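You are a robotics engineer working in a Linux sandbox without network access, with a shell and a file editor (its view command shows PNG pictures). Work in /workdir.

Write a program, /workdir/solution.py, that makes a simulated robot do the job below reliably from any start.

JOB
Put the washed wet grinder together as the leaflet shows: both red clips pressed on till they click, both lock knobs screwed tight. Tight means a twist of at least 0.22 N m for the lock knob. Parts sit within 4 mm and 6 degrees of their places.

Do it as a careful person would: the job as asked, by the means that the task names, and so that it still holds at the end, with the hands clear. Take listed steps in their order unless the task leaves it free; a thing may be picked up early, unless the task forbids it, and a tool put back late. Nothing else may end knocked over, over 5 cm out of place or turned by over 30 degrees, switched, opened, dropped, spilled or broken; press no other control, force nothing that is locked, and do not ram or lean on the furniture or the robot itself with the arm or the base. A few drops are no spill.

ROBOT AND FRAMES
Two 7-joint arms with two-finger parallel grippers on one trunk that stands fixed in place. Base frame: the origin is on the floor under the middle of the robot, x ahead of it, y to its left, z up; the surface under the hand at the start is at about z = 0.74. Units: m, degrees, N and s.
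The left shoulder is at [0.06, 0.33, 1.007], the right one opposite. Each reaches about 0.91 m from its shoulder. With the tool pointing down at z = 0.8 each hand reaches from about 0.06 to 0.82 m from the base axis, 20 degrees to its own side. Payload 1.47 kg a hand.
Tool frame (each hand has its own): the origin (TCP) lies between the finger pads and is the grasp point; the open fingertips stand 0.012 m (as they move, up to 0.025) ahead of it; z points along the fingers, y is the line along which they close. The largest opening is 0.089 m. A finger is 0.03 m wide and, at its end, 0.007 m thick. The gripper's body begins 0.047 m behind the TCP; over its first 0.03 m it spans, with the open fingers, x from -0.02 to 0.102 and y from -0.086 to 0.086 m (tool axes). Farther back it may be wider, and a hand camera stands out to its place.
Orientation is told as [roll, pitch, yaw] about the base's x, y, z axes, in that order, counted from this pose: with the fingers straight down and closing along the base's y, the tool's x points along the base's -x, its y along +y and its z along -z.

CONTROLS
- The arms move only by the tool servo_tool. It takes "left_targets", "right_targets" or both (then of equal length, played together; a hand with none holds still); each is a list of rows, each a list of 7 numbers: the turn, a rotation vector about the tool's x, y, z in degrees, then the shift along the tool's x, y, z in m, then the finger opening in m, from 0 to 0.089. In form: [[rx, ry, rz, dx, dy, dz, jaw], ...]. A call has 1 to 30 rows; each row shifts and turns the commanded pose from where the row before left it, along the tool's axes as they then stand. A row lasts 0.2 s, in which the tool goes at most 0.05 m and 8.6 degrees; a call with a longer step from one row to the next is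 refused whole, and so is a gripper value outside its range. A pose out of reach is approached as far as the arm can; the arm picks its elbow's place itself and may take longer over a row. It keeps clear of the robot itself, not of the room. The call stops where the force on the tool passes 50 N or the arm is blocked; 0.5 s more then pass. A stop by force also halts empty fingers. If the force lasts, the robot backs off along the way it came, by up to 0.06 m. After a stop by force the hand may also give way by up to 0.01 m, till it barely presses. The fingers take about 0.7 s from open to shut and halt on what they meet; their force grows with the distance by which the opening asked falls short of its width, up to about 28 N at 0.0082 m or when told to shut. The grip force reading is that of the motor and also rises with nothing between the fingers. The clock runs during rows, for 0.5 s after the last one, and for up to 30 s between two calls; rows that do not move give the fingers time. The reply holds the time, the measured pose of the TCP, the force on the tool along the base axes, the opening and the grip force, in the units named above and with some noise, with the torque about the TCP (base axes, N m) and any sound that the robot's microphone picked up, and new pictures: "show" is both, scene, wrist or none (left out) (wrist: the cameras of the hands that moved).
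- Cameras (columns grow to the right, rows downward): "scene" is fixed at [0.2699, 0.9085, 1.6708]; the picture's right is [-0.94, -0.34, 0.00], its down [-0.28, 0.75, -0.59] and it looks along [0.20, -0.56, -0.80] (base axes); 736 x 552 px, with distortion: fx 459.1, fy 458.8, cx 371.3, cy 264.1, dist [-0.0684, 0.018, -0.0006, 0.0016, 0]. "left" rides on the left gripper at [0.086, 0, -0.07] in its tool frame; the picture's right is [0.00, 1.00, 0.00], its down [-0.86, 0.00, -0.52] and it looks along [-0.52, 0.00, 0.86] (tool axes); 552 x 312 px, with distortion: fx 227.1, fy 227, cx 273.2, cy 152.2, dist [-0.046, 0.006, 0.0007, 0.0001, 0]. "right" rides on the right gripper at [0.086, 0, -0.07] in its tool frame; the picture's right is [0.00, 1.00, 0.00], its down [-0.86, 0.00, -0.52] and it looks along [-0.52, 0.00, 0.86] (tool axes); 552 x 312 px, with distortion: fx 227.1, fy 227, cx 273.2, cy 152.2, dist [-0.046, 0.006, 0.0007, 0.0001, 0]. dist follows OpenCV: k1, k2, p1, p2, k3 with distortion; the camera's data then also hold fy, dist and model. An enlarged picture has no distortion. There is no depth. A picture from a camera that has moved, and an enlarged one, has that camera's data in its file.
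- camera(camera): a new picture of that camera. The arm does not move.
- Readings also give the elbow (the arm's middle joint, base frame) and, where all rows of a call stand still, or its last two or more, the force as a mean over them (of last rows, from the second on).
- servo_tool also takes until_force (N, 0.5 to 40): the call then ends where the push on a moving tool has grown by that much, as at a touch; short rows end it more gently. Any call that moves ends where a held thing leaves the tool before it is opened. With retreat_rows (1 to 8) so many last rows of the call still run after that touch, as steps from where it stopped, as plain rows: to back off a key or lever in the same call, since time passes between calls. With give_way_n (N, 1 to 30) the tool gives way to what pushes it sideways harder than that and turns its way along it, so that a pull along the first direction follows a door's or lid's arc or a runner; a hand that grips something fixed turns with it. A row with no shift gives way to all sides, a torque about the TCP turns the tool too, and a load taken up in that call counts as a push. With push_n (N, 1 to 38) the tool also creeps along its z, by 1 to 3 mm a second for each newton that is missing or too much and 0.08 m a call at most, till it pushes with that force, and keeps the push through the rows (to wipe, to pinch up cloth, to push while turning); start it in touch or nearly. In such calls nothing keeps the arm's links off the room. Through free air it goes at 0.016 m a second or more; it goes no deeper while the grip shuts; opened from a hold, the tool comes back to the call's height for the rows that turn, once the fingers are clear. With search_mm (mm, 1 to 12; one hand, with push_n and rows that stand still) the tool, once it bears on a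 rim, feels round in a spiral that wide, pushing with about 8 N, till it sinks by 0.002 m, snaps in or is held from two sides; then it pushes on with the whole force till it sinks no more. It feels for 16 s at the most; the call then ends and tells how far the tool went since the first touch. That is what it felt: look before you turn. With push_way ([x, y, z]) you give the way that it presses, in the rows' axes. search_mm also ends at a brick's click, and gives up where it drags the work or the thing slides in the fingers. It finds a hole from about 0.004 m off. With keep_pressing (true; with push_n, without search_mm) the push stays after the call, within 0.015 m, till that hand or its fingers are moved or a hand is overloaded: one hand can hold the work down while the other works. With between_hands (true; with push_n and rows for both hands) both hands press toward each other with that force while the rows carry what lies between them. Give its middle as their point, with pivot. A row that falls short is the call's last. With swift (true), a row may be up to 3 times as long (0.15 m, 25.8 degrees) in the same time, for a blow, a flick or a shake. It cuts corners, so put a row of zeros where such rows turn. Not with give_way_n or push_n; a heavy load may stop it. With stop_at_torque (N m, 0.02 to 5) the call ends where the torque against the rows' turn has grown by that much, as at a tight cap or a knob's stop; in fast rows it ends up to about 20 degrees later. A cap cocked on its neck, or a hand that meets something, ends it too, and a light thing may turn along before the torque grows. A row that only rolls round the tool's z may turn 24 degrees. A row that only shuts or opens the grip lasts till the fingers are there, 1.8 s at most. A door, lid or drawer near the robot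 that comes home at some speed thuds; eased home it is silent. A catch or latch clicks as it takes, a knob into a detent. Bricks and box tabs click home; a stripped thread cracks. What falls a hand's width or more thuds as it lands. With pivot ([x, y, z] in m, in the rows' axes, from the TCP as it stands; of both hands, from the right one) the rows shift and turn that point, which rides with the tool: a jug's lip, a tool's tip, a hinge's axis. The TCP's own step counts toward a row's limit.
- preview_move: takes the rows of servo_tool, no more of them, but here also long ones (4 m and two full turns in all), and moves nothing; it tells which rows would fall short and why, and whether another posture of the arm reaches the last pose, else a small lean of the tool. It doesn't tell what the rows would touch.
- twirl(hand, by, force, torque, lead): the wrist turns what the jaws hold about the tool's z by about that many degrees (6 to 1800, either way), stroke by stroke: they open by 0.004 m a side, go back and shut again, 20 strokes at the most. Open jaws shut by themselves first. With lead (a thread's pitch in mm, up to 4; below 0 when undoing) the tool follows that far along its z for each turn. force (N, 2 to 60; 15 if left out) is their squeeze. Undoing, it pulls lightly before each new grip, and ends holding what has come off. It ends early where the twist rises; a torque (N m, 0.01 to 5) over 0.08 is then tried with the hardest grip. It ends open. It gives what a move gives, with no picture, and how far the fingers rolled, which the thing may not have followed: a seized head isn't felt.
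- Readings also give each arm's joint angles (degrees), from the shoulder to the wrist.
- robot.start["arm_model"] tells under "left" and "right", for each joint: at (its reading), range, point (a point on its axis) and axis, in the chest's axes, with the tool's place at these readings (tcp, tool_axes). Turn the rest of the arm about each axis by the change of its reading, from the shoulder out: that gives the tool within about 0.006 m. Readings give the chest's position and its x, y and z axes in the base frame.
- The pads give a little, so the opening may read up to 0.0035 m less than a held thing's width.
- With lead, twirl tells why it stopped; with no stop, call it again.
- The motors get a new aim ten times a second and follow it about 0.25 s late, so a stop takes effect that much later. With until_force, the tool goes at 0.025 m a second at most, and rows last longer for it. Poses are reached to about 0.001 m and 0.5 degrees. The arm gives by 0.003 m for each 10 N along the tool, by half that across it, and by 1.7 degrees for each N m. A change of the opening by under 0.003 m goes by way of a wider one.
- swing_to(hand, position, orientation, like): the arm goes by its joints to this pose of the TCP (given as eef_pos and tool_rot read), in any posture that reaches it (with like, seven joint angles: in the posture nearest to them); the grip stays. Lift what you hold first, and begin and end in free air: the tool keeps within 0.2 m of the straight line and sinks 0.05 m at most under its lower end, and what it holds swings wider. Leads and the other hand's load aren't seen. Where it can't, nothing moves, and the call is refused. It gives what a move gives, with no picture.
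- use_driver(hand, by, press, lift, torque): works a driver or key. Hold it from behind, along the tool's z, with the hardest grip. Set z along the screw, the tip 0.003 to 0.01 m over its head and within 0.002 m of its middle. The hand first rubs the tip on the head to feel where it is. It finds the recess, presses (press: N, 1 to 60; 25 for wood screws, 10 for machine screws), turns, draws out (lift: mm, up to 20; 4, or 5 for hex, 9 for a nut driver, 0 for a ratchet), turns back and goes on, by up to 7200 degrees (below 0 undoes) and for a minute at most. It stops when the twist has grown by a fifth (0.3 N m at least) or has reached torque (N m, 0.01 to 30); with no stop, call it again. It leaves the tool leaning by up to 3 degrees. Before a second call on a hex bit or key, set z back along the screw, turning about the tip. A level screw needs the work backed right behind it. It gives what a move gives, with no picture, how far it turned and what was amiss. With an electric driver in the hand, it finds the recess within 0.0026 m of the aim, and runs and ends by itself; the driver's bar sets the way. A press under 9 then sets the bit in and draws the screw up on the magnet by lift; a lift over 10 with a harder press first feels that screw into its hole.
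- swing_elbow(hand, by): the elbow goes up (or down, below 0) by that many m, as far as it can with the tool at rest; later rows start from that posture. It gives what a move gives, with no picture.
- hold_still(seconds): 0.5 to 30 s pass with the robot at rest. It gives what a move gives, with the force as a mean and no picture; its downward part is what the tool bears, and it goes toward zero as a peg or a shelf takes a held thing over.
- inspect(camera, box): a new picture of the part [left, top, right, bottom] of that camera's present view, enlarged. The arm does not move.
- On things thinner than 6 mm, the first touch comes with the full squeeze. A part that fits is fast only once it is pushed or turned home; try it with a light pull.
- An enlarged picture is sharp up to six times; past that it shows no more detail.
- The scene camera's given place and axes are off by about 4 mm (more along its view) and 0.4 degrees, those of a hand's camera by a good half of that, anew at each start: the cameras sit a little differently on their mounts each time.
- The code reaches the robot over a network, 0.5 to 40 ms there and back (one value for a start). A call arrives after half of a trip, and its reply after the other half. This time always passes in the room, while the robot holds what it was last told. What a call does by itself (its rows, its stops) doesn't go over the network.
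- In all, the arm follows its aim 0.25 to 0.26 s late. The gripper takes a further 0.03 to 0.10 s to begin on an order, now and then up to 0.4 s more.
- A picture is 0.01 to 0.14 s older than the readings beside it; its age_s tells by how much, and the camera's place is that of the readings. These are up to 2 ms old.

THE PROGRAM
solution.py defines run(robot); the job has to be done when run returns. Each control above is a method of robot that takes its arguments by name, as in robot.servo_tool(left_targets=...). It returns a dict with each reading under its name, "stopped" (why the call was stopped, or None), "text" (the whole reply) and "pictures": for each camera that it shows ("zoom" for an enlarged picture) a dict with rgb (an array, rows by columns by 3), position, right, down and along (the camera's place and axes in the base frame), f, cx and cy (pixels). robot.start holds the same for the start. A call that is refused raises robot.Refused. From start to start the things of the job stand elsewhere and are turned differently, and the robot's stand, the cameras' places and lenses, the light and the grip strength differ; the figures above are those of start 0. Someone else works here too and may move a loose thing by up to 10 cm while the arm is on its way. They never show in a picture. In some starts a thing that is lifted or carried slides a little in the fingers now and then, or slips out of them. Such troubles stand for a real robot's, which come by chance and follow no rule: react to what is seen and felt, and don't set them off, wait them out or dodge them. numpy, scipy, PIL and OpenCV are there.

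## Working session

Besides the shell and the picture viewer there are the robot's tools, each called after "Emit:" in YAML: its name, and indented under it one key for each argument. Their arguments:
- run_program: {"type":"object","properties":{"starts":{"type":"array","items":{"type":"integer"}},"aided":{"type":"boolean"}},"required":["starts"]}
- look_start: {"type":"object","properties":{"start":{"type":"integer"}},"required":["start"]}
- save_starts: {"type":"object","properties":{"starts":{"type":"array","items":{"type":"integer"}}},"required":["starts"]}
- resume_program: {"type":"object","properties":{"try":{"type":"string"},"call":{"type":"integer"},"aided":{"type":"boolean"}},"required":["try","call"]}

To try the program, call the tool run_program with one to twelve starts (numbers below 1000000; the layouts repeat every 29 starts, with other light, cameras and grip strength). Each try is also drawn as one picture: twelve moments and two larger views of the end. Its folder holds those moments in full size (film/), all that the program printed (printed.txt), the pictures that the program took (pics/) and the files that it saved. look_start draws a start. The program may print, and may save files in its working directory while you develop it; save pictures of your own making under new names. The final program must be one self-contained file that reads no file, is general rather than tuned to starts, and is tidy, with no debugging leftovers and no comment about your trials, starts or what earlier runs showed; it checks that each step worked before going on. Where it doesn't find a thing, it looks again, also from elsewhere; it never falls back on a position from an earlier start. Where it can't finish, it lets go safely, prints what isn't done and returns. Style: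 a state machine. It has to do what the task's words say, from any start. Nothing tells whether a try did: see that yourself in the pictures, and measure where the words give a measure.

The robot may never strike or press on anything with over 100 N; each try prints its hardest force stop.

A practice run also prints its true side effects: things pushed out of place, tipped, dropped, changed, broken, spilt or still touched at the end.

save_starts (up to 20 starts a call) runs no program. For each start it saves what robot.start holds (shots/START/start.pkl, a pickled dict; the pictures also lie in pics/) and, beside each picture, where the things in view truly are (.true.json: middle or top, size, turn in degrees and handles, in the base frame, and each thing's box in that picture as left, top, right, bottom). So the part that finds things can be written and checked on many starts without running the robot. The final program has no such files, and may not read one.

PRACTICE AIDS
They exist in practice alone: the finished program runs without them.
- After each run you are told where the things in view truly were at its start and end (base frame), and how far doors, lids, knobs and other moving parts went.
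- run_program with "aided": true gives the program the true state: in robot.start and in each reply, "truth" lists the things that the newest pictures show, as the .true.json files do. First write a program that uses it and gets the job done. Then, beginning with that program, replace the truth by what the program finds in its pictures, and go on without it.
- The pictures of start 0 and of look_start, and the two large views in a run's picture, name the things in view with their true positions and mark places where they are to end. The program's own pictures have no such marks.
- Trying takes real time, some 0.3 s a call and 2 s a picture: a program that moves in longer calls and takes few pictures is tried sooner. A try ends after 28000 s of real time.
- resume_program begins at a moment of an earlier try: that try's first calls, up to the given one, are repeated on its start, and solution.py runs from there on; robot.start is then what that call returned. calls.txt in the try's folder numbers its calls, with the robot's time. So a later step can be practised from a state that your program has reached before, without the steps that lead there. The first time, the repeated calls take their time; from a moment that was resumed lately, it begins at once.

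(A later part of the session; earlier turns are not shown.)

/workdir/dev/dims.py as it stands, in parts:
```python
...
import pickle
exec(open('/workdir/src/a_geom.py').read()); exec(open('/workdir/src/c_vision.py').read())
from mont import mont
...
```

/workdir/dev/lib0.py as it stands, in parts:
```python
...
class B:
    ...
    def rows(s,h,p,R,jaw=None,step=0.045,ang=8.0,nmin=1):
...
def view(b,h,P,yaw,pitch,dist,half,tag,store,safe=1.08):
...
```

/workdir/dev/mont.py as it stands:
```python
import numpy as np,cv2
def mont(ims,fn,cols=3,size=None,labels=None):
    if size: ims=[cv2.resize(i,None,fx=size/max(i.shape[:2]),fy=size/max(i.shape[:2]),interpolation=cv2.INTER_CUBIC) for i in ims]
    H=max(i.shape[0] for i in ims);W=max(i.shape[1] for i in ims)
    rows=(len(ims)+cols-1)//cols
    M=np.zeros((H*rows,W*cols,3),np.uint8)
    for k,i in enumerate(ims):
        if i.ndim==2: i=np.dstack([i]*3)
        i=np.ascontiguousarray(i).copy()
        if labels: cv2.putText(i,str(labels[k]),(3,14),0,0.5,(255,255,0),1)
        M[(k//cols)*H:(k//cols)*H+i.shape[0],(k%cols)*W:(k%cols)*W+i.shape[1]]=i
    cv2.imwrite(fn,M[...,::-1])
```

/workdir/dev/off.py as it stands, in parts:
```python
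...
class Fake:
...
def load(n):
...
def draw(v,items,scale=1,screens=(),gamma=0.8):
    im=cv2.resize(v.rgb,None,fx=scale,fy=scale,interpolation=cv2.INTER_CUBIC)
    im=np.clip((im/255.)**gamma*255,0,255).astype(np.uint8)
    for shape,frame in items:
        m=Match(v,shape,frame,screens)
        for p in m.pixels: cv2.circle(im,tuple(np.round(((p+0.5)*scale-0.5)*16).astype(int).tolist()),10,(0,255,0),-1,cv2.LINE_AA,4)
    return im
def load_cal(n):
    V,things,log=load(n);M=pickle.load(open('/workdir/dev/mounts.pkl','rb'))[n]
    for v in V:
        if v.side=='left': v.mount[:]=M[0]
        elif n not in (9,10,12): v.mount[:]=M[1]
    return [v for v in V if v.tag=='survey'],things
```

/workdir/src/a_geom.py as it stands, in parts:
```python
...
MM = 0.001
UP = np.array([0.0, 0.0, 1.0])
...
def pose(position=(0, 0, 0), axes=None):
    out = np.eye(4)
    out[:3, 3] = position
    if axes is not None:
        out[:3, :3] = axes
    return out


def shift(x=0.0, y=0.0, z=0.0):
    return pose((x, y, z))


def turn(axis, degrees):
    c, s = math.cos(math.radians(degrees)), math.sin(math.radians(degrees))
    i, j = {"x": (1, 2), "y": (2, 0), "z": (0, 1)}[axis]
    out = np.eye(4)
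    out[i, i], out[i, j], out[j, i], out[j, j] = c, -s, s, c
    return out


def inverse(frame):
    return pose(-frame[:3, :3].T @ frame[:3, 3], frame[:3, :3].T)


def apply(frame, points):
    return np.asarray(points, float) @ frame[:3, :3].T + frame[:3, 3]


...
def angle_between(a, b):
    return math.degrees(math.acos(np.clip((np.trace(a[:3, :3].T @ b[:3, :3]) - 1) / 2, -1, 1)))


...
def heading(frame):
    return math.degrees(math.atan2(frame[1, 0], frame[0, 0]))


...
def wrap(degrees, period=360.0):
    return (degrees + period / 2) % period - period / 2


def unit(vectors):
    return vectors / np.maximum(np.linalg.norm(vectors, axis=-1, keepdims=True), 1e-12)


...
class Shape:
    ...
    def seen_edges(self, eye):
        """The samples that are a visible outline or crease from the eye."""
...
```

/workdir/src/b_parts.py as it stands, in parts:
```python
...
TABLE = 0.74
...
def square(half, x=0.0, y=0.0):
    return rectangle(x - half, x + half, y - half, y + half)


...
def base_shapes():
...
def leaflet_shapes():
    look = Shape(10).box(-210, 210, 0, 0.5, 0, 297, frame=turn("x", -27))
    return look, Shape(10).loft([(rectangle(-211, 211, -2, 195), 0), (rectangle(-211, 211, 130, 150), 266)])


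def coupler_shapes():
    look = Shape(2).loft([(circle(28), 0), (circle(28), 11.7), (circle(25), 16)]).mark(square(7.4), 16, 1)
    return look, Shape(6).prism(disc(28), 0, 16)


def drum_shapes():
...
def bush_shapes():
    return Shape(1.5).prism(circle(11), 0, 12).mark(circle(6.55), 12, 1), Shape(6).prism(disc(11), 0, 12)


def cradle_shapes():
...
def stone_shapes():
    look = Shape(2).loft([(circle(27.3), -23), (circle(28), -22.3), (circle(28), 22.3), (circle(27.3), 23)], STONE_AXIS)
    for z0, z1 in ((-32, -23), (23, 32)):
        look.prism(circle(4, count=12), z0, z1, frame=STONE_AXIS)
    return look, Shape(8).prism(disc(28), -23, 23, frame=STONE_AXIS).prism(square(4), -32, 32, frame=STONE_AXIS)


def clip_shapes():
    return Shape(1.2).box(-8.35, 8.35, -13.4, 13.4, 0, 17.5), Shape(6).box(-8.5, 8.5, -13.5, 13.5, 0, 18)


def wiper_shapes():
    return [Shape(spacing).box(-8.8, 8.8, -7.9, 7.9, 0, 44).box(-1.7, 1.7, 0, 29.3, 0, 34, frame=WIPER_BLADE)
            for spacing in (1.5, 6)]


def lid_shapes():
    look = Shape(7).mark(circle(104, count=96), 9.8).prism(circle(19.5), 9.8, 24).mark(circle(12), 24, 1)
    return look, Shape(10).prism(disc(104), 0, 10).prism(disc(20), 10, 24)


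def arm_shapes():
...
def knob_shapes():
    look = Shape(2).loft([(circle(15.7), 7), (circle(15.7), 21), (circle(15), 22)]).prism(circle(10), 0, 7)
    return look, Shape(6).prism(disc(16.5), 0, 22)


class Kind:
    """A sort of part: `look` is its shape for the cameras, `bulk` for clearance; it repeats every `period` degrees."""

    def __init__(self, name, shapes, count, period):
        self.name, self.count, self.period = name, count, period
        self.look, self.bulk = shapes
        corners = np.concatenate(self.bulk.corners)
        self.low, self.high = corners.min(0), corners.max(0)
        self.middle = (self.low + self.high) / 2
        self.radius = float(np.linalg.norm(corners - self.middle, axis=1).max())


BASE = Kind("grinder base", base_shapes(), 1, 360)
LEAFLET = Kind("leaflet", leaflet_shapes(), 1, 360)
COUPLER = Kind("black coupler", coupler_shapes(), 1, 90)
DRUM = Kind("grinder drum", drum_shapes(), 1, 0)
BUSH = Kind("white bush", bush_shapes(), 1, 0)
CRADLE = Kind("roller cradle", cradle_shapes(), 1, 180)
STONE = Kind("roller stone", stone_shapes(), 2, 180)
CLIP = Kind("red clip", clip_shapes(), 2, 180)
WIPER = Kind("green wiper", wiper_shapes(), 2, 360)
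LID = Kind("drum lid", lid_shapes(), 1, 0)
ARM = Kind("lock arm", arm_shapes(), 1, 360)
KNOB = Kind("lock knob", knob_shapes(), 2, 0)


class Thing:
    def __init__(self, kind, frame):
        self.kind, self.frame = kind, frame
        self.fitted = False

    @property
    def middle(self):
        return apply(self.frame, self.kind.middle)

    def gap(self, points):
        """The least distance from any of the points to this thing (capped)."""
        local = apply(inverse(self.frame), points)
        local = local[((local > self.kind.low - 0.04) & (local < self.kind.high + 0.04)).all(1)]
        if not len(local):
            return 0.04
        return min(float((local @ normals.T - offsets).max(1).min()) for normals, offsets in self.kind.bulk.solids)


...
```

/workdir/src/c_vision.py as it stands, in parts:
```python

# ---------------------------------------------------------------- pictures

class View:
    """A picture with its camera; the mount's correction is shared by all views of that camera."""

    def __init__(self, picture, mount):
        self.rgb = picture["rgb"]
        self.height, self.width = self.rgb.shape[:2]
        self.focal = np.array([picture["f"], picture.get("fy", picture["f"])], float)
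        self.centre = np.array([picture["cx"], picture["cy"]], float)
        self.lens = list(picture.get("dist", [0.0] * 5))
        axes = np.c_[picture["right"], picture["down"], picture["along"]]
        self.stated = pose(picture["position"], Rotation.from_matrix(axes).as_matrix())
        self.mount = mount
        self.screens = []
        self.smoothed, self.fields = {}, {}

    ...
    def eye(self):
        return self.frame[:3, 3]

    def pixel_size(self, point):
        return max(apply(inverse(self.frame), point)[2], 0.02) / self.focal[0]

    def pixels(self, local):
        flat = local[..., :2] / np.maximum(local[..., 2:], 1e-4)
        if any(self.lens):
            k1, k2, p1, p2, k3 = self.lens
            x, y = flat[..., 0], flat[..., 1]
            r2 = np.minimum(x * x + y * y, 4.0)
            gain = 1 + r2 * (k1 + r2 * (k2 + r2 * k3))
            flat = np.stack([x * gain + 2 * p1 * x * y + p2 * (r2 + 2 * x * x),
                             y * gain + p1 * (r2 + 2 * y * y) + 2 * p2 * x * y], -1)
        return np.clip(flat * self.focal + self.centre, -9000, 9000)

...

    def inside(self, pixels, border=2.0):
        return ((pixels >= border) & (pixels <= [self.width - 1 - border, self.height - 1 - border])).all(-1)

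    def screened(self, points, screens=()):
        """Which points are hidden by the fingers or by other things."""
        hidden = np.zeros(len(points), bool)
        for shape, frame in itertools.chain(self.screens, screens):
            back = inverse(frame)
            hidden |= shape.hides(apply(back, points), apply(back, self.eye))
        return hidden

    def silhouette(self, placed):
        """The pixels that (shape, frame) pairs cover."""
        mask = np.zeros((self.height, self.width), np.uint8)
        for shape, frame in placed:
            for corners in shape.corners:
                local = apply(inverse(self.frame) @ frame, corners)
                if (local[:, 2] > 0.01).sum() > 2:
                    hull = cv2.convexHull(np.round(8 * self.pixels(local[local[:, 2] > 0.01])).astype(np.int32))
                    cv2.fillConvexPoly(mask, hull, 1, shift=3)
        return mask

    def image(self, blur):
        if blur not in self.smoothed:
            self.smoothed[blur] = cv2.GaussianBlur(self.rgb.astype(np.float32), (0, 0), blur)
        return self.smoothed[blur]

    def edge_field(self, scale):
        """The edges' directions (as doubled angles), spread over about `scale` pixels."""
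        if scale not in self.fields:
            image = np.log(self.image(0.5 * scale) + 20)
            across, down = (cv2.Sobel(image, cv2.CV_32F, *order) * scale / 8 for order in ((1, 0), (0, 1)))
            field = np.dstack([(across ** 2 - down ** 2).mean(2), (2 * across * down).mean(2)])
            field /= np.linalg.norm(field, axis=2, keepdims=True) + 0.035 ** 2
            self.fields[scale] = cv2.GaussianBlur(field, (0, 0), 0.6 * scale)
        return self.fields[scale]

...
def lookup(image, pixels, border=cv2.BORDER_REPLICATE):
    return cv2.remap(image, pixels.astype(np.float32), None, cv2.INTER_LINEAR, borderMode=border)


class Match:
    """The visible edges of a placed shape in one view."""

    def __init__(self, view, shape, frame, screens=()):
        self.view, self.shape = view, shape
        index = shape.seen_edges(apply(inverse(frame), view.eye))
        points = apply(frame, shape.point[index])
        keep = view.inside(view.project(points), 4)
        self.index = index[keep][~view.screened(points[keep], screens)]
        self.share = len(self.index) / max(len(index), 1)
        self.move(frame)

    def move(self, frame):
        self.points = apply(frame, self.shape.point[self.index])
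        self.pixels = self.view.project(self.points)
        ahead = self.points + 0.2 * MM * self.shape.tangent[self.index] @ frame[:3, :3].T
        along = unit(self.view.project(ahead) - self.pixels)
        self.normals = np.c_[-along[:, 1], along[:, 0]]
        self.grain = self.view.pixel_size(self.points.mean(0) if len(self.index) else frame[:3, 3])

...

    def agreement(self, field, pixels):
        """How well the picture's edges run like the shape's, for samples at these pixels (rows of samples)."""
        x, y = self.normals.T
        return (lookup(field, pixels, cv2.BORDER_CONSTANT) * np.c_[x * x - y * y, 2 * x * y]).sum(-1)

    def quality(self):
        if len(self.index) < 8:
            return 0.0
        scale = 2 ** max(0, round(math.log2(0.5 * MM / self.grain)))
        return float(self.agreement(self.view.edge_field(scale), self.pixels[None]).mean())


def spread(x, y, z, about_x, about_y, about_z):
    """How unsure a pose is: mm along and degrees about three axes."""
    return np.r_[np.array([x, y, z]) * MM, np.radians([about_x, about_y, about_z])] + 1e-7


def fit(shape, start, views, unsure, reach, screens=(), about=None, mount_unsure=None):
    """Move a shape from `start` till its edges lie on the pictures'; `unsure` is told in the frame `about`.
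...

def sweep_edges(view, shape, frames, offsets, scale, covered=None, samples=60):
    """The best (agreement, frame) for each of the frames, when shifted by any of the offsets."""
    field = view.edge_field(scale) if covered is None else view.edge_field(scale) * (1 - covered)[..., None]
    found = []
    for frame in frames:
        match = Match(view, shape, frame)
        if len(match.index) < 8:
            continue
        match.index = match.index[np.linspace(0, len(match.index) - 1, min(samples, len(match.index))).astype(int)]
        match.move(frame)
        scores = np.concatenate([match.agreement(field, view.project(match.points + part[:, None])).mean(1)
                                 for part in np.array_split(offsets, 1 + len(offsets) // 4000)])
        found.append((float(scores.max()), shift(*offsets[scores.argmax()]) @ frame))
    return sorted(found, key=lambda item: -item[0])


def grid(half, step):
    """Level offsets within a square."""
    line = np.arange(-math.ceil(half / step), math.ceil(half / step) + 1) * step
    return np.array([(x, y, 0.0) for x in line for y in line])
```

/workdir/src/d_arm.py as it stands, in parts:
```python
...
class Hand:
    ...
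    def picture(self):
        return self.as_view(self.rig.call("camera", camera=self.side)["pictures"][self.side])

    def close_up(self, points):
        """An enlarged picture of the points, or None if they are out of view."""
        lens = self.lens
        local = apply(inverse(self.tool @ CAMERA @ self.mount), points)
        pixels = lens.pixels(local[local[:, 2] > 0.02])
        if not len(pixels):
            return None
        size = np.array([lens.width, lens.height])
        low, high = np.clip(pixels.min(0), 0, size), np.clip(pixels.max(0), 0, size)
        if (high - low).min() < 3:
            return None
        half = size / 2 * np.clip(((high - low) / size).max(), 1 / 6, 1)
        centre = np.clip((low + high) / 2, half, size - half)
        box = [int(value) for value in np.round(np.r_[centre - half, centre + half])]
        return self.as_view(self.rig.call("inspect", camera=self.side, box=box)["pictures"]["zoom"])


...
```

```bash
cd /workdir; python3 - <<'E'
s=open('/workdir/src/b_parts.py').read()
old=s[s.index("class Kind:"):s.index("class Thing:")]
new='''class Kind:
    """A sort of part: `look` is its shape for the cameras, `bulk` for clearance; it repeats every `period` degrees.

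    `tint` is its colour against the worktop: log ratios of brightness, red to green and blue to green."""

    def __init__(self, name, shapes, count, period, tint):
        self.name, self.count, self.period, self.tint = name, count, period, np.array(tint)
        self.look, self.bulk = shapes
        corners = np.concatenate(self.bulk.corners)
        self.low, self.high = corners.min(0), corners.max(0)
        self.middle = (self.low + self.high) / 2
        self.radius = float(np.linalg.norm((corners - self.middle)[:, :2], axis=1).max())
        self.box = np.array(list(itertools.product(*zip(self.low, self.high))))


BASE = Kind("grinder base", base_shapes(), 1, 360, (0.5, 0.0, 0.0))
LEAFLET = Kind("leaflet", leaflet_shapes(), 1, 360, (0.2, 0.0, 0.0))
COUPLER = Kind("black coupler", coupler_shapes(), 1, 90, (-0.65, 0.0, 0.04))
DRUM = Kind("grinder drum", drum_shapes(), 1, 0, (-0.65, 0.0, 0.0))
BUSH = Kind("white bush", bush_shapes(), 1, 0, (0.25, 0.0, 0.0))
CRADLE = Kind("roller cradle", cradle_shapes(), 1, 180, (-0.45, -0.38, 0.45))
STONE = Kind("roller stone", stone_shapes(), 2, 180, (-0.4, 0.0, 0.02))
CLIP = Kind("red clip", clip_shapes(), 2, 180, (-0.4, 0.92, 0.0))
WIPER = Kind("green wiper", wiper_shapes(), 2, 360, (-0.55, -0.45, -0.27))
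LID = Kind("drum lid", lid_shapes(), 1, 0, (-0.2, 0.0, 0.0))
ARM = Kind("lock arm", arm_shapes(), 1, 360, (0.45, 0.0, -0.03))
KNOB = Kind("lock knob", knob_shapes(), 2, 0, (-0.78, 0.0, 0.02))
LARGE = (BASE, LEAFLET, DRUM, LID, ARM)
SMALL = (CRADLE, WIPER, CLIP, COUPLER, STONE, KNOB, BUSH)


'''
s=s.replace(old,new)
open('/workdir/src/b_parts.py','w').write(s)
s=open('/workdir/src/c_vision.py').read()
old=s[s.index("    def pixels(self"):s.index("    def inside")]
new='''    def pixels(self, x, y, z):
        z = np.maximum(z, 1e-3)
        x, y = x / z, y / z
        if any(self.lens):
            k1, k2, p1, p2, k3 = self.lens
            r2 = np.minimum(x * x + y * y, 4.0)
            gain = 1 + r2 * (k1 + r2 * (k2 + r2 * k3)) + 2 * (p1 * y + p2 * x)
            x, y = x * gain + p2 * r2, y * gain + p1 * r2
        return np.stack([x * self.focal[0] + self.centre[0], y * self.focal[1] + self.centre[1]], -1).clip(-9e3, 9e3)

    def project(self, points):
        return self.pixels(*np.moveaxis(apply(inverse(self.frame), points), -1, 0))

'''
s=s.replace(old,new)
s=s.replace('''        self.focal = np.array([picture["f"], picture.get("fy", picture["f"])], float)
        self.centre = np.array([picture["cx"], picture["cy"]], float)
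        self.lens = list(picture.get("dist", [0.0] * 5))''','''        self.focal = float(picture["f"]), float(picture.get("fy", picture["f"]))
        self.centre = float(picture["cx"]), float(picture["cy"])
        self.lens = [float(value) for value in picture.get("dist", [0.0] * 5)]''')
s=s.replace("self.pixels(local[local[:, 2] > 0.01])","self.pixels(*local[local[:, 2] > 0.01].T)")
s=s[:s.index("def sweep_edges")]
s+='''def grid(half, step):
    """Level offsets within a square."""
    line = np.arange(-math.ceil(half / step), math.ceil(half / step) + 1) * step
    return np.stack(np.meshgrid(line, line, [0.0], indexing="ij"), -1)[:, :, 0]


def sweep_edges(view, shape, frames, offsets, step, covered):
    """For each frame, the offset at which the shape's edges agree best with the picture: (score, frame), best first."""
    grain = view.pixel_size(frames[0][:3, 3])
    field = view.edge_field(2 ** max(0, round(math.log2(step / grain)))) * (1 - covered)[..., None]
    shifts = (offsets @ view.frame[:3, :3]).astype(np.float32).T[..., None]
    found = []
    for frame in frames:
        match = Match(view, shape, frame, whole=True)
        match.index = match.index[np.linspace(0, len(match.index) - 1, 40).astype(int)]
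        match.move(frame)
        local = apply(inverse(view.frame), match.points).astype(np.float32).T[:, None]
        scores = match.agreement(field, view.pixels(*(local + shifts))).mean(1)
        found.append((float(scores.max()), shift(*offsets[scores.argmax()]) @ frame))
    return sorted(found, key=lambda item: -item[0])


def tints(colours):
    logs = np.log(np.asarray(colours, np.float32) + 8)
    return np.stack([logs.mean(-1), logs[..., 0] - logs[..., 1], logs[..., 2] - logs[..., 1]], -1)


def tint_misfit(view, kind, frame, covered):
    """How far the colour within the part's outline is from its own, in units of the usual scatter."""
    outline = view.silhouette([(kind.bulk if kind in (DRUM, LID) else kind.look, frame)])
    width = max(1, round(2 * MM / view.pixel_size(frame[:3, 3])))
    inner, near, far = (change(outline, np.ones((2 * steps * width + 1,) * 2, np.uint8))
                        for change, steps in ((cv2.erode, 1), (cv2.dilate, 2), (cv2.dilate, 9)))
    inner, around = inner > covered, (far > near) > covered
    if inner.sum() < 3 or around.sum() < 3:
        return 9.0
    seen = tints(np.percentile(view.rgb[inner], 75 if kind is BUSH else 50, 0)) - tints(np.median(view.rgb[around], 0))
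    colourful = np.linalg.norm(kind.tint[1:])
    return float(np.linalg.norm((seen - kind.tint) / [0.25, *[0.06 + 0.25 * colourful] * 2]))


def blobs(view, kind, centre, half, covered, count):
    """Places near the centre, at its height, that stand out from their surroundings in the part's colour."""
    places = centre + grid(half, 2.5 * MM)
    pixels = view.project(places)
    free = lookup(1 - covered, pixels, cv2.BORDER_CONSTANT).astype(np.float32)
    colours = tints(lookup(view.image(0.7), pixels)) * free[..., None]
    size = min(kind.radius, 0.05) / (2.5 * MM)
    inner, outer = (cv2.GaussianBlur(colours, (0, 0), blur) / (cv2.GaussianBlur(free, (0, 0), blur)[..., None] + 1e-3)
                    for blur in (0.5 * size, 1.3 * size))
    contrast, way = (inner - outer) * [1, 3, 3], unit(kind.tint * [1, 3, 3])
    along = contrast @ way
    merit = (along - np.linalg.norm(contrast - along[..., None] * way, axis=2)) * (free > 0.5)
    peaks = (merit == cv2.dilate(merit, np.ones((2 * int(size) + 1,) * 2))) & (merit > 0.025)
    return places[peaks][np.argsort(-merit[peaks])[:count]]


class Sighting:
    """A guess at a part's pose, fitted to a view and marked by how well the view bears it out."""

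    def __init__(self, view, kind, frame, reach, screens):
        self.view, self.kind = view, kind
        pivot = pose(apply(frame, kind.middle))
        self.frame = fit(kind.look, frame, [view], spread(8, 8, 0, 0, 0, 10), reach, screens, pivot)
        match = Match(view, kind.look, self.frame, screens)
        self.share, self.quality = match.share, match.quality()
        self.misfit = tint_misfit(view, kind, self.frame, view.silhouette(screens + view.screens))
        self.score = self.quality - 0.1 * max(0.0, self.misfit - 1.5) - 0.5 * max(0.0, 0.8 - self.share)


def turned(kind, place, angles, rest=np.eye(4)):
    """Poses of a part with its middle over the place, which is on the surface that it rests on."""
    middle = apply(rest, kind.middle) * [1, 1, 0]
    return [shift(*place) @ turn("z", angle) @ shift(*-middle) @ rest for angle in angles]


def sightings(view, kind, centre, half, screens, rests=(np.eye(4),)):
    """The likeliest poses of a part that rests within `half` of the centre, at the centre's height."""
    covered = view.silhouette(screens + view.screens)
    step = 8 * MM if kind in LARGE else 4 * MM if kind is CRADLE else 2.5 * MM
    angles = np.arange(0, kind.period or 1, 2 * math.degrees(step / kind.radius) * 0.6)
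    if kind in LARGE:
        offsets = grid(half, step).reshape(-1, 3)
        offsets = offsets[view.inside(view.project(centre + offsets), -20)]
        if kind is LEAFLET:
            angles = angles[np.abs(wrap(angles + 90)) < 45]
        groups = [(turned(kind, centre, angles), offsets)] if len(offsets) else []
    else:
        height = UP * min(kind.middle[2], 0.02)
        offsets = grid(0.03 if kind is CRADLE else max(0.008, 0.4 * kind.radius), step).reshape(-1, 3)
        groups = [([frame for rest in rests for frame in turned(kind, place - height, angles, rest)], offsets)
                  for place in blobs(view, kind, centre + height, half, covered, kind.count + 4)]
    found = [Sighting(view, kind, frame, step, screens) for frames, offsets in groups
             for score, frame in sweep_edges(view, kind.look, frames, offsets, step, covered)[:2] if score > 0.15]
    return sorted(found, key=lambda sighting: -sighting.score)
'''
s=s.replace('''    def __init__(self, view, shape, frame, screens=()):
        self.view, self.shape = view, shape
        index = shape.seen_edges(apply(inverse(frame), view.eye))
        points = apply(frame, shape.point[index])
        keep = view.inside(view.project(points), 4)
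        self.index = index[keep][~view.screened(points[keep], screens)]
''','''    def __init__(self, view, shape, frame, screens=(), whole=False):
        self.view, self.shape = view, shape
        self.index = index = shape.seen_edges(apply(inverse(frame), view.eye))
        if not whole:
            points = apply(frame, shape.point[index])
            keep = view.inside(view.project(points), 4)
            self.index = index[keep][~view.screened(points[keep], screens)]
''')
s=s.replace("* np.c_[x * x - y * y, 2 * x * y]).sum(-1)","* np.float32([x * x - y * y, 2 * x * y]).T).sum(-1)")
open('/workdir/src/c_vision.py','w').write(s)
s=open('/workdir/src/d_arm.py').read()
s=s.replace("lens.pixels(local[local[:, 2] > 0.02])","lens.pixels(*local[local[:, 2] > 0.02].T)")
open('/workdir/src/d_arm.py','w').write(s)
E
cat > dev/det.py <<'E'
exec(open('/workdir/dev/off.py').read())
import collections
out=[]
for n in map(int,sys.argv[1].split(',')):
    V,things=load_cal(n)
    for vi,v in enumerate(V):
        ax=v.frame[:3,2];c=v.eye+ax*(TABLE-v.eye[2])/ax[2]
        for kind in LARGE+SMALL:
            t0=time.time()
            scr=[(o.kind.bulk,o.frame) for o in things if o.kind in (BASE,LEAFLET,DRUM) and kind in SMALL or (o.kind is BASE and kind is not BASE)]
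            F=sightings(v,kind,c,0.42,scr)
            dt=time.time()-t0
            tr=[t for t in things if t.kind is kind]
            def good(s,t): return np.linalg.norm(apply(s.frame,kind.middle)-t.middle)<(0.02 if kind is LEAFLET else 0.008) and (not kind.period or abs(wrap(heading(s.frame)-heading(t.frame),kind.period))<14)
            for t in tr:
                sh=Match(v,kind.look,t.frame,scr).share
                g=[s for s in F if good(s,t)]
                if np.abs(t.middle-c)[:2].max()<0.42 and sh>0.6: out.append(('T',n,vi,kind.name,sh,g[0].score if g else -1,g[0].quality if g else 0,g[0].misfit if g else 0,dt))
            for s in F:
                if not any(good(s,t) for t in tr):
                    near=min(things,key=lambda t:np.linalg.norm(t.middle-apply(s.frame,kind.middle)))
                    d=np.linalg.norm(near.middle-apply(s.frame,kind.middle))
                    out.append(('F',n,vi,kind.name,s.share,s.score,s.quality,s.misfit,near.kind.name if d<0.04 else str(apply(s.frame,kind.middle)[:2].round(2))))
pickle.dump(out,open(sys.argv[2],'wb'))
E
cat > dev/detsum.py <<'E'
import pickle,sys,numpy as np
out=sum([pickle.load(open(f,'rb')) for f in sys.argv[1:]],[])
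for k in dict.fromkeys(o[3] for o in out):
    T=[o for o in out if o[3]==k and o[0]=='T'];F=sorted([o for o in out if o[3]==k and o[0]=='F'],key=lambda o:-o[5])
    if T: print(k,len(T),'true',np.percentile([o[5] for o in T],[0,10,25,50,100]).round(2),'t',np.mean([o[8] for o in T]).round(1),'worst',[(o[1],o[2],round(o[4],2),round(o[5],2),round(o[7],1)) for o in sorted(T,key=lambda o:o[5])[:4]])
    print('    false',[(o[1],o[2],round(o[5],2),o[8]) for o in F[:6]])
E
export OMP_NUM_THREADS=1 OPENBLAS_NUM_THREADS=1; time (python3 dev/det.py 0,3,7 /tmp/a.pkl & python3 dev/det.py 1,9,14 /tmp/b.pkl; wait); python3 dev/detsum.py /tmp/a.pkl /tmp/b.pkl
```

```text
grinder base 8 true [0.69 0.72 0.75 0.76 0.78] t 7.4 worst [(7, 3, 0.63, 0.69, 0.8), (14, 5, 0.92, 0.74, 1.1), (1, 2, 1.0, 0.76, 0.6), (7, 2, 0.98, 0.76, 0.5)]
    false [(9, 5, 0.44, 'grinder base'), (1, 5, 0.31, '[0.4  0.23]'), (0, 3, 0.27, '[0.45 0.28]'), (3, 4, 0.19, '[0.55 0.28]'), (3, 3, 0.17, '[0.44 0.48]'), (3, 4, 0.17, '[0.55 0.28]')]
leaflet 1 true [0.48 0.48 0.48 0.48 0.48] t 2.1 worst [(1, 5, 0.77, 0.48, 0.5)]
    false [(3, 0, 0.52, '[ 0.26 -0.08]'), (7, 0, 0.39, '[ 0.26 -0.12]'), (0, 0, 0.32, '[ 0.26 -0.13]'), (0, 1, 0.3, '[ 0.75 -0.07]'), (7, 5, 0.28, '[0.67 0.14]'), (0, 0, 0.28, '[ 0.26 -0.1 ]')]
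grinder drum 12 true [0.5  0.61 0.63 0.65 0.7 ] t 0.1 worst [(0, 2, 0.84, 0.5, 3.9), (7, 2, 0.73, 0.61, 1.6), (1, 3, 0.89, 0.61, 0.5), (3, 2, 0.79, 0.63, 0.6)]
    false [(7, 4, 0.22, '[0.58 0.6 ]'), (7, 5, 0.14, '[0.58 0.51]'), (9, 4, 0.11, '[0.59 0.57]'), (14, 4, 0.11, '[0.77 0.48]'), (3, 0, 0.11, '[ 0.48 -0.15]'), (0, 4, 0.1, '[0.6 0.5]')]
drum lid 19 true [0.62 0.78 0.8  0.82 0.86] t 0.1 worst [(9, 5, 0.91, 0.62, 1.9), (0, 5, 0.77, 0.77, 0.9), (7, 4, 1.0, 0.79, 0.5), (7, 5, 0.97, 0.79, 1.0)]
    false [(7, 2, 0.52, 'drum lid'), (3, 0, 0.38, 'lock knob'), (3, 3, 0.34, '[0.42 0.52]'), (14, 3, 0.32, '[0.47 0.48]'), (9, 1, 0.31, 'lock knob'), (0, 0, 0.31, 'lock knob')]
lock arm 15 true [0.71 0.74 0.76 0.81 0.87] t 4.2 worst [(7, 2, 0.64, 0.71, 0.5), (9, 0, 1.0, 0.74, 0.3), (7, 5, 0.73, 0.75, 0.5), (9, 5, 0.97, 0.75, 0.3)]
    false [(9, 2, 0.28, '[ 0.37 -0.19]'), (0, 4, 0.21, '[0.8  0.47]'), (9, 2, 0.2, '[ 0.29 -0.24]'), (1, 5, 0.16, '[0.93 0.32]'), (7, 3, 0.13, '[0.34 0.68]'), (14, 4, 0.12, '[0.54 0.53]')]
roller cradle 13 true [0.4  0.45 0.51 0.51 0.65] t 5.7 worst [(7, 0, 0.68, 0.4, 0.7), (9, 2, 0.61, 0.45, 0.2), (3, 0, 1.0, 0.45, 0.7), (7, 2, 0.77, 0.51, 0.2)]
    false [(9, 0, 0.46, '[ 0.3 -0.1]'), (9, 0, 0.46, '[ 0.3 -0.1]'), (14, 3, 0.09, '[0.28 0.36]'), (9, 1, 0.09, '[0.58 0.21]'), (3, 3, 0.07, '[0.2  0.25]'), (14, 3, 0.06, '[0.32 0.39]')]
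green wiper 19 true [-1.    0.31  0.4   0.49  0.68] t 1.1 worst [(14, 4, 1.0, -1, 0), (1, 3, 1.0, 0.2, 2.2), (7, 3, 1.0, 0.34, 1.6), (9, 4, 1.0, 0.39, 0.4)]
    false [(1, 3, 0.52, '[0.21 0.92]'), (0, 3, 0.5, '[0.21 0.92]'), (0, 3, 0.47, '[0.2  0.92]'), (14, 2, 0.44, '[0.32 0.57]'), (14, 4, 0.43, 'green wiper'), (14, 4, 0.43, 'green wiper')]
red clip 25 true [0.48 0.53 0.59 0.61 0.7 ] t 0.8 worst [(14, 2, 1.0, 0.48, 0.7), (3, 0, 1.0, 0.52, 0.9), (7, 2, 1.0, 0.53, 0.5), (1, 2, 1.0, 0.54, 0.4)]
    false [(7, 3, 0.4, 'drum lid'), (1, 3, 0.39, 'drum lid'), (0, 2, 0.36, 'red clip'), (14, 0, 0.36, '[ 0.33 -0.38]'), (0, 2, 0.36, 'red clip'), (14, 4, 0.36, 'drum lid')]
black coupler 11 true [0.77 0.77 0.78 0.81 0.83] t 0.6 worst [(9, 2, 1.0, 0.77, 1.3), (14, 3, 1.0, 0.77, 0.5), (14, 2, 1.0, 0.78, 0.3), (3, 3, 1.0, 0.78, 1.1)]
    false [(3, 5, 0.62, 'black coupler'), (14, 4, 0.58, 'black coupler'), (14, 4, 0.57, 'black coupler'), (7, 2, 0.5, 'black coupler'), (3, 0, 0.44, 'lock knob'), (3, 0, 0.44, 'lock knob')]
roller stone 24 true [-1.   -1.   -1.    0.41  0.77] t 1.8 worst [(0, 0, 0.82, -1, 0), (0, 0, 1.0, -1, 0), (3, 0, 1.0, -1, 0), (3, 0, 1.0, -1, 0)]
    false [(7, 1, 0.48, 'roller stone'), (7, 3, 0.46, 'black coupler'), (3, 1, 0.44, '[0.66 0.2 ]'), (3, 1, 0.43, '[0.66 0.08]'), (0, 0, 0.43, 'roller stone'), (3, 1, 0.43, '[0.66 0.08]')]
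lock knob 24 true [-1.    0.64  0.69  0.74  0.81] t 0.3 worst [(9, 0, 1.0, -1, 0), (9, 0, 1.0, -1, 0), (1, 0, 1.0, 0.63, 0.6), (1, 2, 1.0, 0.65, 0.9)]
    false [(9, 4, 0.58, 'drum lid'), (9, 1, 0.52, 'roller stone'), (14, 4, 0.51, 'green wiper'), (1, 2, 0.49, 'roller stone'), (7, 5, 0.48, 'lock knob'), (7, 1, 0.48, 'roller stone')]
white bush 13 true [-1. -1. -1. -1. -1.] t 0.2 worst [(0, 0, 1.0, -1, 0), (0, 2, 1.0, -1, 0), (3, 0, 1.0, -1, 0), (3, 2, 1.0, -1, 0)]
    false [(14, 1, 0.43, 'black coupler'), (7, 5, 0.37, 'drum lid'), (7, 1, 0.32, '[ 0.59 -0.16]'), (0, 1, 0.32, '[ 0.65 -0.22]'), (3, 1, 0.31, '[ 0.73 -0.16]'), (9, 1, 0.3, '[ 0.65 -0.13]')]
real	6m56.758s
user	12m33.925s
sys	0m57.950s
```

```bash
cd /workdir; export OMP_NUM_THREADS=1 OPENBLAS_NUM_THREADS=1; python3 - <<'E'
exec(open('/workdir/dev/off.py').read())
ims=[]
for n,vi in ((0,0),(3,0),(9,0),(7,1)):
    V,things=load_cal(n);v=V[vi]
    scr=[(o.kind.bulk,o.frame) for o in things if o.kind in (BASE,LEAFLET,DRUM)]
    ax=v.frame[:3,2];c=v.eye+ax*(TABLE-v.eye[2])/ax[2]
    cov=v.silhouette(scr+v.screens)
    B=blobs(v,STONE,c+UP*0.02,0.42,cov,12)
    F=sightings(v,STONE,c,0.42,scr)
    im=draw(v,[(STONE.look,s.frame) for s in F[:4]],1)
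    im[cov>0]//=2
    for i,p in enumerate(v.project(B)): cv2.putText(im,str(i),tuple(p.astype(int).tolist()),0,0.4,(255,255,0),1)
    print([(round(s.score,2),round(s.misfit,1),apply(s.frame,STONE.middle).round(3).tolist(),round(heading(s.frame))) for s in F[:4]],[(t.middle.round(3).tolist(),round(heading(t.frame))) for t in things if t.kind is STONE])
    ims.append(im)
mont(ims,'pics/a.png',2)
E
```

```text
[(0.43, 0.6, [0.63, 0.023, 0.768], 56), (0.34, 0.7, [0.626, 0.024, 0.768], 138), (0.34, 0.4, [0.283, 0.072, 0.768], 104), (0.33, 0.3, [0.277, 0.074, 0.768], 123)] [([0.634, 0.033, 0.768], 146), ([0.483, -0.36, 0.768], -71)]
[(0.33, 2.1, [0.241, -0.149, 0.768], 38), (0.32, 2.1, [0.243, -0.148, 0.768], 44), (0.26, 0.5, [0.574, -0.279, 0.768], 159), (0.26, 0.4, [0.573, -0.278, 0.768], 164)] [([0.355, -0.285, 0.768], 139), ([0.572, -0.279, 0.768], -115)]
[(0.62, 0.8, [0.643, 0.051, 0.768], 82), (0.62, 0.8, [0.643, 0.051, 0.768], 80), (0.29, 1.9, [0.263, 0.072, 0.768], 118), (0.27, 2.0, [0.271, 0.072, 0.768], 92)] [([0.36, -0.299, 0.768], -92), ([0.64, 0.047, 0.768], 82)]
[(0.74, 1.0, [0.422, -0.245, 0.768], 21), (0.74, 0.5, [0.422, -0.245, 0.768], 21), (0.48, 0.6, [0.421, -0.013, 0.768], 168), (0.43, 0.8, [0.421, -0.014, 0.768], 85)] [([0.419, -0.015, 0.768], -93), ([0.421, -0.246, 0.768], -157)]
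```

View /workdir/pics/a.png

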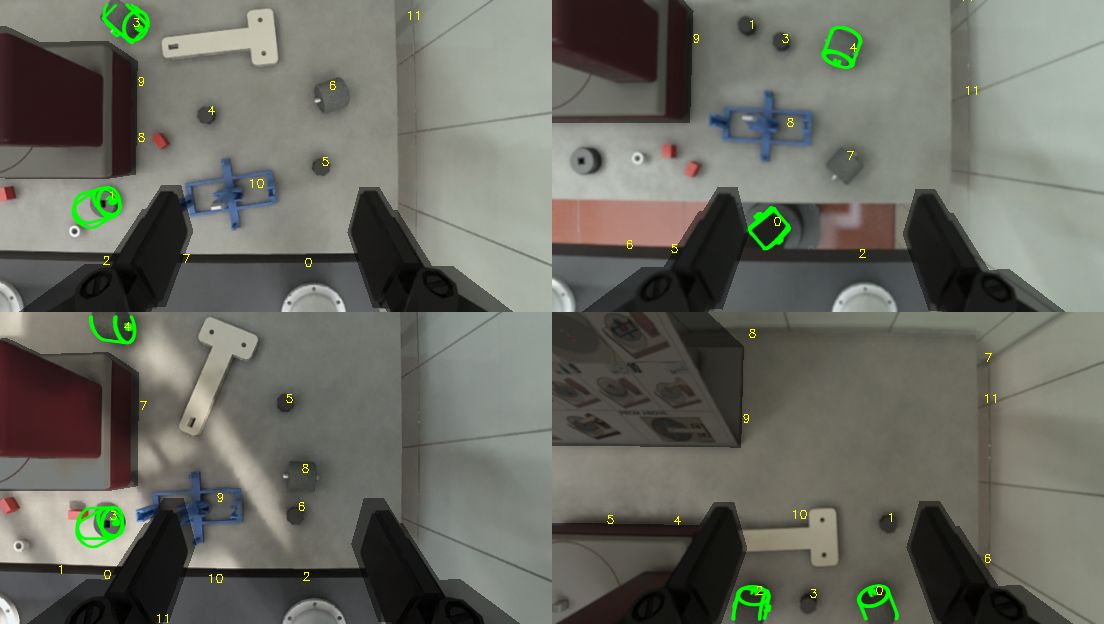

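```bash
cd /workdir; python3 - <<'E'
s=open('/workdir/src/c_vision.py').read()
s=s.replace('''        return np.stack([x * self.focal[0] + self.centre[0], y * self.focal[1] + self.centre[1]], -1).clip(-9e3, 9e3)

    def project(self, points):
        return self.pixels(*np.moveaxis(apply(inverse(self.frame), points), -1, 0))
''','''        return x * self.focal[0] + self.centre[0], y * self.focal[1] + self.centre[1]

    def project(self, points):
        return np.stack(self.pixels(*np.moveaxis(apply(inverse(self.frame), points), -1, 0)), -1).clip(-9e3, 9e3)
''')
s=s.replace('''                local = apply(inverse(self.frame) @ frame, corners)
                if (local[:, 2] > 0.01).sum() > 2:
                    hull = cv2.convexHull(np.round(8 * self.pixels(*local[local[:, 2] > 0.01].T)).astype(np.int32))
''','''                points = self.ahead(apply(frame, corners))
                if len(points) > 2:
                    hull = cv2.convexHull(np.round(8 * self.project(points)).astype(np.int32))
''')
s=s.replace('''    def inside(self''','''    def ahead(self, points):
        return points[(points - self.eye) @ self.frame[:3, 2] > 0.01]

    def inside(self''')
old=s[s.index("    def agreement"):s.index("def spread")]
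s=s.replace(old,'''    def agreement(self, field, columns, rows):
        """How well the picture's edges run like the shape's, for each row of places of the samples."""
        x, y = self.normals.T
        seen = cv2.remap(field, columns.astype(np.float32, copy=False), rows.astype(np.float32, copy=False),
                         cv2.INTER_LINEAR)
        return seen.reshape(len(seen), -1) @ np.float32([x * x - y * y, 2 * x * y]).T.ravel() / len(x)

    def quality(self):
        if len(self.index) < 8:
            return 0.0
        return float(self.agreement(self.view.edge_field(0.5 * MM / self.grain), *self.pixels.T[:, None])[0])


''')
s=s.replace('''        if scale not in self.fields:
''','''        scale = 2 ** max(0, round(math.log2(scale)))
        if scale not in self.fields:
''')
s=s.replace("field = view.edge_field(2 ** max(0, round(math.log2(step / grain)))) * (1 - covered)[..., None]","field = view.edge_field(step / view.pixel_size(frames[0][:3, 3])) * (1 - covered)[..., None]")
s=s.replace("    grain = view.pixel_size(frames[0][:3, 3])\n","")
s=s.replace("scores = match.agreement(field, view.pixels(*(local + shifts))).mean(1)","scores = match.agreement(field, *view.pixels(*(local + shifts)))")
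s=s.replace("shifts = (offsets @ view.frame[:3, :3]).astype(np.float32).T[..., None]","shifts = np.ascontiguousarray((offsets @ view.frame[:3, :3]).T[..., None], np.float32)")
s=s.replace("local = apply(inverse(view.frame), match.points).astype(np.float32).T[:, None]","local = np.ascontiguousarray(apply(inverse(view.frame), match.points).T[:, None], np.float32)")
s=s.replace('''    colours = tints(lookup(view.image(0.7), pixels)) * free[..., None]
''','''    free *= places[..., 0] > NEAREST
    colours = lookup(view.image(0.7), pixels)
    colours = tints(cv2.dilate(colours, np.ones((3, 3))) if kind.tint[0] > 0 else colours) * free[..., None]
''')
s=s.replace("(merit > 0.025)","(merit > 0.07 * (kind.tint * [1, 3, 3]) @ way)")
s=s[:s.index("def sightings")]+'''def distinct(found, count):
    """The best of the (score, frame) pairs that are turned well apart."""
    kept = []
    for score, frame in found:
        if score > max(0.12, 0.6 * found[0][0]) and all(angle_between(frame, other) > 25 for other in kept):
            kept.append(frame)
    return kept[:count]


def sight_near(view, kind, place, half, screens, rests=UPRIGHT):
    """The likeliest poses of a part that rests within `half` of the place."""
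    covered = view.silhouette(screens + view.screens)
    step = max(2 * MM, kind.radius / 20, half / 8)
    angles = np.arange(0, kind.period or 1, 1.3 * math.degrees(step / kind.radius))
    frames = [frame for rest in rests
              for frame in turned(kind, place, angles if rest[2, 2] ** 2 > 0.9 else np.arange(0, 360, 12), rest)]
    found = sweep_edges(view, kind.look, frames, grid(half, step).reshape(-1, 3), step, covered)
    return best_first([Sighting(view, kind, frame, step, screens) for frame in distinct(found, 2 + len(rests))])


def sightings(view, kind, centre, half, screens, rests=UPRIGHT):
    """The likeliest poses of parts of a kind that rest within `half` of the centre, at the centre's height."""
    covered = view.silhouette(screens + view.screens)
    if kind in SMALL:
        height = UP * min(kind.middle[2], 0.02)
        return best_first([sighting for place in blobs(view, kind, centre + height, half, covered, kind.count + 7)
                           for sighting in sight_near(view, kind, place - height, max(0.008, 0.4 * kind.radius),
                                                      screens, rests)[:1]])
    step = 10 * MM
    offsets = grid(half, step).reshape(-1, 3)
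    offsets = offsets[view.inside(view.project(centre + offsets), -20) & (centre[0] + offsets[:, 0] > NEAREST)]
    angles = np.arange(-130, -50, 4) if kind is LEAFLET else np.arange(0, kind.period or 1, 15 if kind is BASE else 8)
    found = []
    for frame in distinct(sweep_edges(view, kind.look, turned(kind, centre, angles), offsets, step, covered), 2):
        frames = [frame @ turn("z", angle) for angle in (np.arange(-12, 13, 2) if kind.period else [0])]
        frame = sweep_edges(view, kind.look, frames, grid(0.02, 4 * MM).reshape(-1, 3), 4 * MM, covered)[0][1]
        found.append(Sighting(view, kind, frame, 4 * MM, screens))
    return best_first(found)


def best_first(found):
    return sorted(found, key=lambda sighting: -sighting.score)
'''
s=s.replace('''class View:
''','''NEAREST = 0.16
UPRIGHT = (np.eye(4),)


class View:
''').replace("------- pictures\n\nNEAREST","------- pictures\n\nNEAREST")
s=s.replace("rest=np.eye(4)):","rest=UPRIGHT[0]):")
open('/workdir/src/c_vision.py','w').write(s)
s=open('/workdir/src/b_parts.py').read()
s=s.replace("SMALL = (CRADLE, WIPER, CLIP, COUPLER, STONE, KNOB, BUSH)","SMALL = (CRADLE, WIPER, CLIP, COUPLER, KNOB, STONE, BUSH)")
open('/workdir/src/b_parts.py','w').write(s)
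s=open('/workdir/src/d_arm.py').read()
s=s.replace("pixels = lens.pixels(*local[local[:, 2] > 0.02].T)","pixels = np.stack(lens.pixels(*local[local[:, 2] > 0.02].T), -1)")
open('/workdir/src/d_arm.py','w').write(s)
s=open('/workdir/dev/det.py').read()
s=s.replace("scr=[(o.kind.bulk,o.frame) for o in things if o.kind in (BASE,LEAFLET,DRUM) and kind in SMALL or (o.kind is BASE and kind is not BASE)]","order=LARGE+SMALL;scr=[(o.kind.bulk,o.frame) for o in things if order.index(o.kind)<order.index(kind)]\n            if kind is LEAFLET or (kind in LARGE and vi not in (0,2,3)): continue")
open('/workdir/dev/det.py','w').write(s)
E
export OMP_NUM_THREADS=1 OPENBLAS_NUM_THREADS=1; time (python3 dev/det.py 0,3,7 /tmp/a.pkl & python3 dev/det.py 1,9,14 /tmp/b.pkl; wait); python3 dev/detsum.py /tmp/a.pkl /tmp/b.pkl
python3 - <<'E'
exec(open('/workdir/dev/off.py').read())
for n in range(15):
    V,things=load_cal(n);v=View(Fake(n).start['pictures']['scene'],np.eye(4));t0=time.time()
    scr=[(o.kind.bulk,o.frame) for o in things if o.kind is BASE]
    F=sightings(v,LEAFLET,np.array([0.75,0.1,TABLE]),0.4,scr);t=[t for t in things if t.kind is LEAFLET][0]
    print(n,[(round(s.score,2),round(s.share,2),round(s.misfit,1),((s.frame-t.frame)[:2,3]*1e3).round().tolist(),round(heading(s.frame)-heading(t.frame),1)) for s in F],round(time.time()-t0,1))
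E
```

```text
grinder base 5 true [0.69 0.72 0.76 0.76 0.78] t 0.8 worst [(7, 3, 0.63, 0.69, 0.8), (1, 2, 1.0, 0.76, 0.6), (7, 2, 0.98, 0.76, 0.5), (0, 2, 1.0, 0.77, 0.5)]
    false [(9, 2, 0.37, '[0.41 0.25]'), (1, 2, 0.34, '[0.45 0.28]'), (0, 2, 0.34, '[0.44 0.28]'), (7, 3, 0.31, '[0.45 0.33]'), (0, 3, 0.28, '[0.45 0.28]'), (14, 3, 0.16, '[0.48 0.53]')]
grinder drum 12 true [0.5  0.61 0.63 0.65 0.7 ] t 0.1 worst [(0, 2, 0.84, 0.5, 3.9), (7, 2, 0.73, 0.61, 1.6), (1, 3, 0.89, 0.61, 0.5), (14, 3, 1.0, 0.64, 0.4)]
    false [(3, 0, 0.11, '[ 0.48 -0.15]'), (14, 0, 0.06, 'roller stone'), (9, 0, 0.04, '[ 0.33 -0.34]'), (7, 0, 0.04, '[ 0.35 -0.54]'), (1, 0, -0.03, '[ 0.3  -0.37]'), (0, 0, -0.03, '[ 0.43 -0.15]')]
drum lid 7 true [0.82 0.83 0.84 0.85 0.86] t 0.1 worst [(1, 2, 0.77, 0.82, 0.6), (1, 3, 0.83, 0.83, 1.0), (7, 3, 0.94, 0.85, 0.4), (0, 2, 0.84, 0.85, 0.4)]
    false [(7, 0, 0.36, 'lock knob'), (3, 0, 0.35, 'lock knob'), (3, 2, 0.34, 'red clip'), (14, 2, 0.32, 'red clip'), (0, 0, 0.31, 'lock knob'), (9, 0, 0.3, 'lock knob')]
lock arm 5 true [0.71 0.72 0.74 0.79 0.84] t 0.6 worst [(7, 2, 0.64, 0.71, 0.5), (9, 0, 1.0, 0.74, 0.3), (0, 0, 1.0, 0.79, 0.2), (7, 0, 1.0, 0.83, 0.3)]
    false [(14, 0, 0.34, 'lock arm'), (9, 0, 0.27, '[ 0.33 -0.22]'), (9, 2, 0.24, '[ 0.37 -0.19]'), (9, 2, 0.23, '[ 0.29 -0.24]'), (3, 3, 0.19, '[0.17 0.51]'), (14, 2, 0.15, '[0.37 0.33]')]
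roller cradle 13 true [0.25 0.38 0.42 0.51 0.59] t 2.3 worst [(7, 2, 0.77, 0.25, 1.1), (0, 2, 1.0, 0.37, 0.3), (7, 0, 0.68, 0.4, 0.6), (1, 0, 0.82, 0.42, 0.6)]
    false [(9, 0, 0.46, '[ 0.3 -0.1]'), (14, 3, 0.11, '[0.14 0.3 ]'), (14, 3, 0.09, '[0.28 0.36]'), (14, 5, 0.03, '[ 0.47 -0.09]'), (14, 3, 0.03, '[0.32 0.84]'), (3, 3, 0.02, '[0.2  0.31]')]
red clip 25 true [0.48 0.53 0.59 0.61 0.7 ] t 1.0 worst [(14, 2, 1.0, 0.48, 0.7), (3, 0, 1.0, 0.52, 0.8), (7, 2, 1.0, 0.53, 0.5), (1, 2, 1.0, 0.54, 0.4)]
    false [(14, 2, 0.39, '[ 0.32 -0.11]'), (14, 0, 0.36, '[ 0.33 -0.38]'), (3, 2, 0.36, '[ 0.28 -0.1 ]'), (14, 3, 0.33, '[0.32 0.45]'), (3, 2, 0.3, '[ 0.28 -0.04]'), (14, 0, 0.29, '[ 0.32 -0.1 ]')]
black coupler 11 true [0.77 0.77 0.78 0.8  0.83] t 1.4 worst [(14, 3, 1.0, 0.77, 0.6), (9, 2, 1.0, 0.77, 1.3), (14, 2, 1.0, 0.78, 0.3), (3, 3, 1.0, 0.78, 1.1)]
    false [(3, 5, 0.62, 'black coupler'), (14, 4, 0.58, 'black coupler'), (7, 2, 0.55, 'black coupler'), (3, 0, 0.45, 'lock knob'), (1, 0, 0.43, 'lock knob'), (1, 2, 0.43, 'lock knob')]
lock knob 24 true [-1.    0.66  0.7   0.74  0.81] t 0.5 worst [(9, 0, 1.0, -1, 0), (1, 0, 1.0, 0.63, 0.5), (3, 1, 1.0, 0.66, 1.1), (3, 1, 1.0, 0.67, 0.9)]
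    false [(0, 3, 0.59, 'red clip'), (14, 5, 0.55, 'green wiper'), (9, 3, 0.52, 'red clip'), (7, 1, 0.5, 'roller stone'), (14, 4, 0.5, 'green wiper'), (1, 2, 0.49, 'roller stone')]
roller stone 24 true [-1.   -1.    0.36  0.48  0.77] t 2.9 worst [(0, 0, 0.82, -1, 0), (3, 1, 0.75, -1, 0), (7, 1, 0.72, -1, 0), (14, 0, 1.0, -1, 0)]
    false [(3, 1, 0.51, 'lock arm'), (7, 1, 0.48, 'roller stone'), (9, 1, 0.44, 'lock arm'), (0, 0, 0.43, 'roller stone'), (3, 1, 0.43, '[0.66 0.08]'), (3, 1, 0.38, 'roller stone')]
white bush 13 true [-1.   -1.   -1.   -1.    0.84] t 0.4 worst [(0, 0, 1.0, -1, 0), (0, 2, 1.0, -1, 0), (3, 0, 1.0, -1, 0), (3, 2, 1.0, -1, 0)]
    false [(9, 1, 0.42, '[ 0.62 -0.12]'), (3, 5, 0.38, '[ 0.9  -0.03]'), (9, 1, 0.33, '[ 0.44 -0.1 ]'), (9, 5, 0.23, '[0.66 0.12]'), (7, 1, 0.23, '[ 0.96 -0.09]'), (14, 3, 0.22, '[0.27 0.37]')]
green wiper 19 true [0.25 0.32 0.41 0.51 0.68] t 0.9 worst [(1, 3, 1.0, 0.25, 1.7), (7, 3, 1.0, 0.31, 1.6), (3, 3, 1.0, 0.33, 1.4), (9, 4, 1.0, 0.39, 0.4)]
    false [(9, 3, 0.47, '[0.2  0.92]'), (7, 3, 0.23, '[0.18 1.  ]'), (1, 2, 0.19, 'red clip'), (1, 0, 0.17, 'red clip'), (14, 3, 0.06, '[0.25 0.95]'), (3, 3, 0.02, '[0.22 0.98]')]
0 [(0.56, 1.0, 0.9, [11.0, 8.0], 0.5)] 0.4
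1 [(0.52, 0.99, 0.6, [13.0, 15.0], 0.2)] 0.6
2 [(0.59, 1.0, 0.9, [23.0, -15.0], -0.2)] 0.4
3 [(0.34, 0.92, 0.6, [11.0, 2.0], 0.6), (0.12, 0.92, 1.0, [35.0, -70.0], 22.9)] 0.4
4 [(0.61, 1.0, 1.0, [19.0, -0.0], 0.3)] 0.4
5 [(0.48, 1.0, 0.8, [51.0, -38.0], 0.3)] 0.4
6 [(0.65, 1.0, 0.7, [3.0, -12.0], -0.0), (0.28, 1.0, 0.9, [-209.0, -352.0], -48.6)] 0.4
7 [(0.44, 0.98, 0.6, [25.0, 3.0], -0.7)] 0.4
8 [(0.58, 1.0, 1.0, [14.0, -12.0], -0.0)] 0.3
9 [(0.41, 0.7, 0.7, [-5.0, 3.0], -1.3), (0.08, 0.8, 1.0, [-5.0, -80.0], -27.7)] 0.4
10 [(0.6, 1.0, 0.9, [23.0, -2.0], -0.1)] 0.4
11 [(0.49, 0.8, 0.9, [17.0, -25.0], 0.9), (0.31, 1.0, 0.9, [173.0, 354.0], -33.2)] 0.4
12 [(0.59, 1.0, 1.1, [20.0, -14.0], 0.5)] 0.4
13 [(0.61, 1.0, 0.8, [22.0, -8.0], -0.3)] 0.3
14 [(0.61, 1.0, 1.1, [29.0, -12.0], 0.0), (0.07, 1.0, 2.8, [-534.0, 323.0], 31.4)] 0.4
real	2m41.902s
user	5m7.636s
sys	0m4.437s
```

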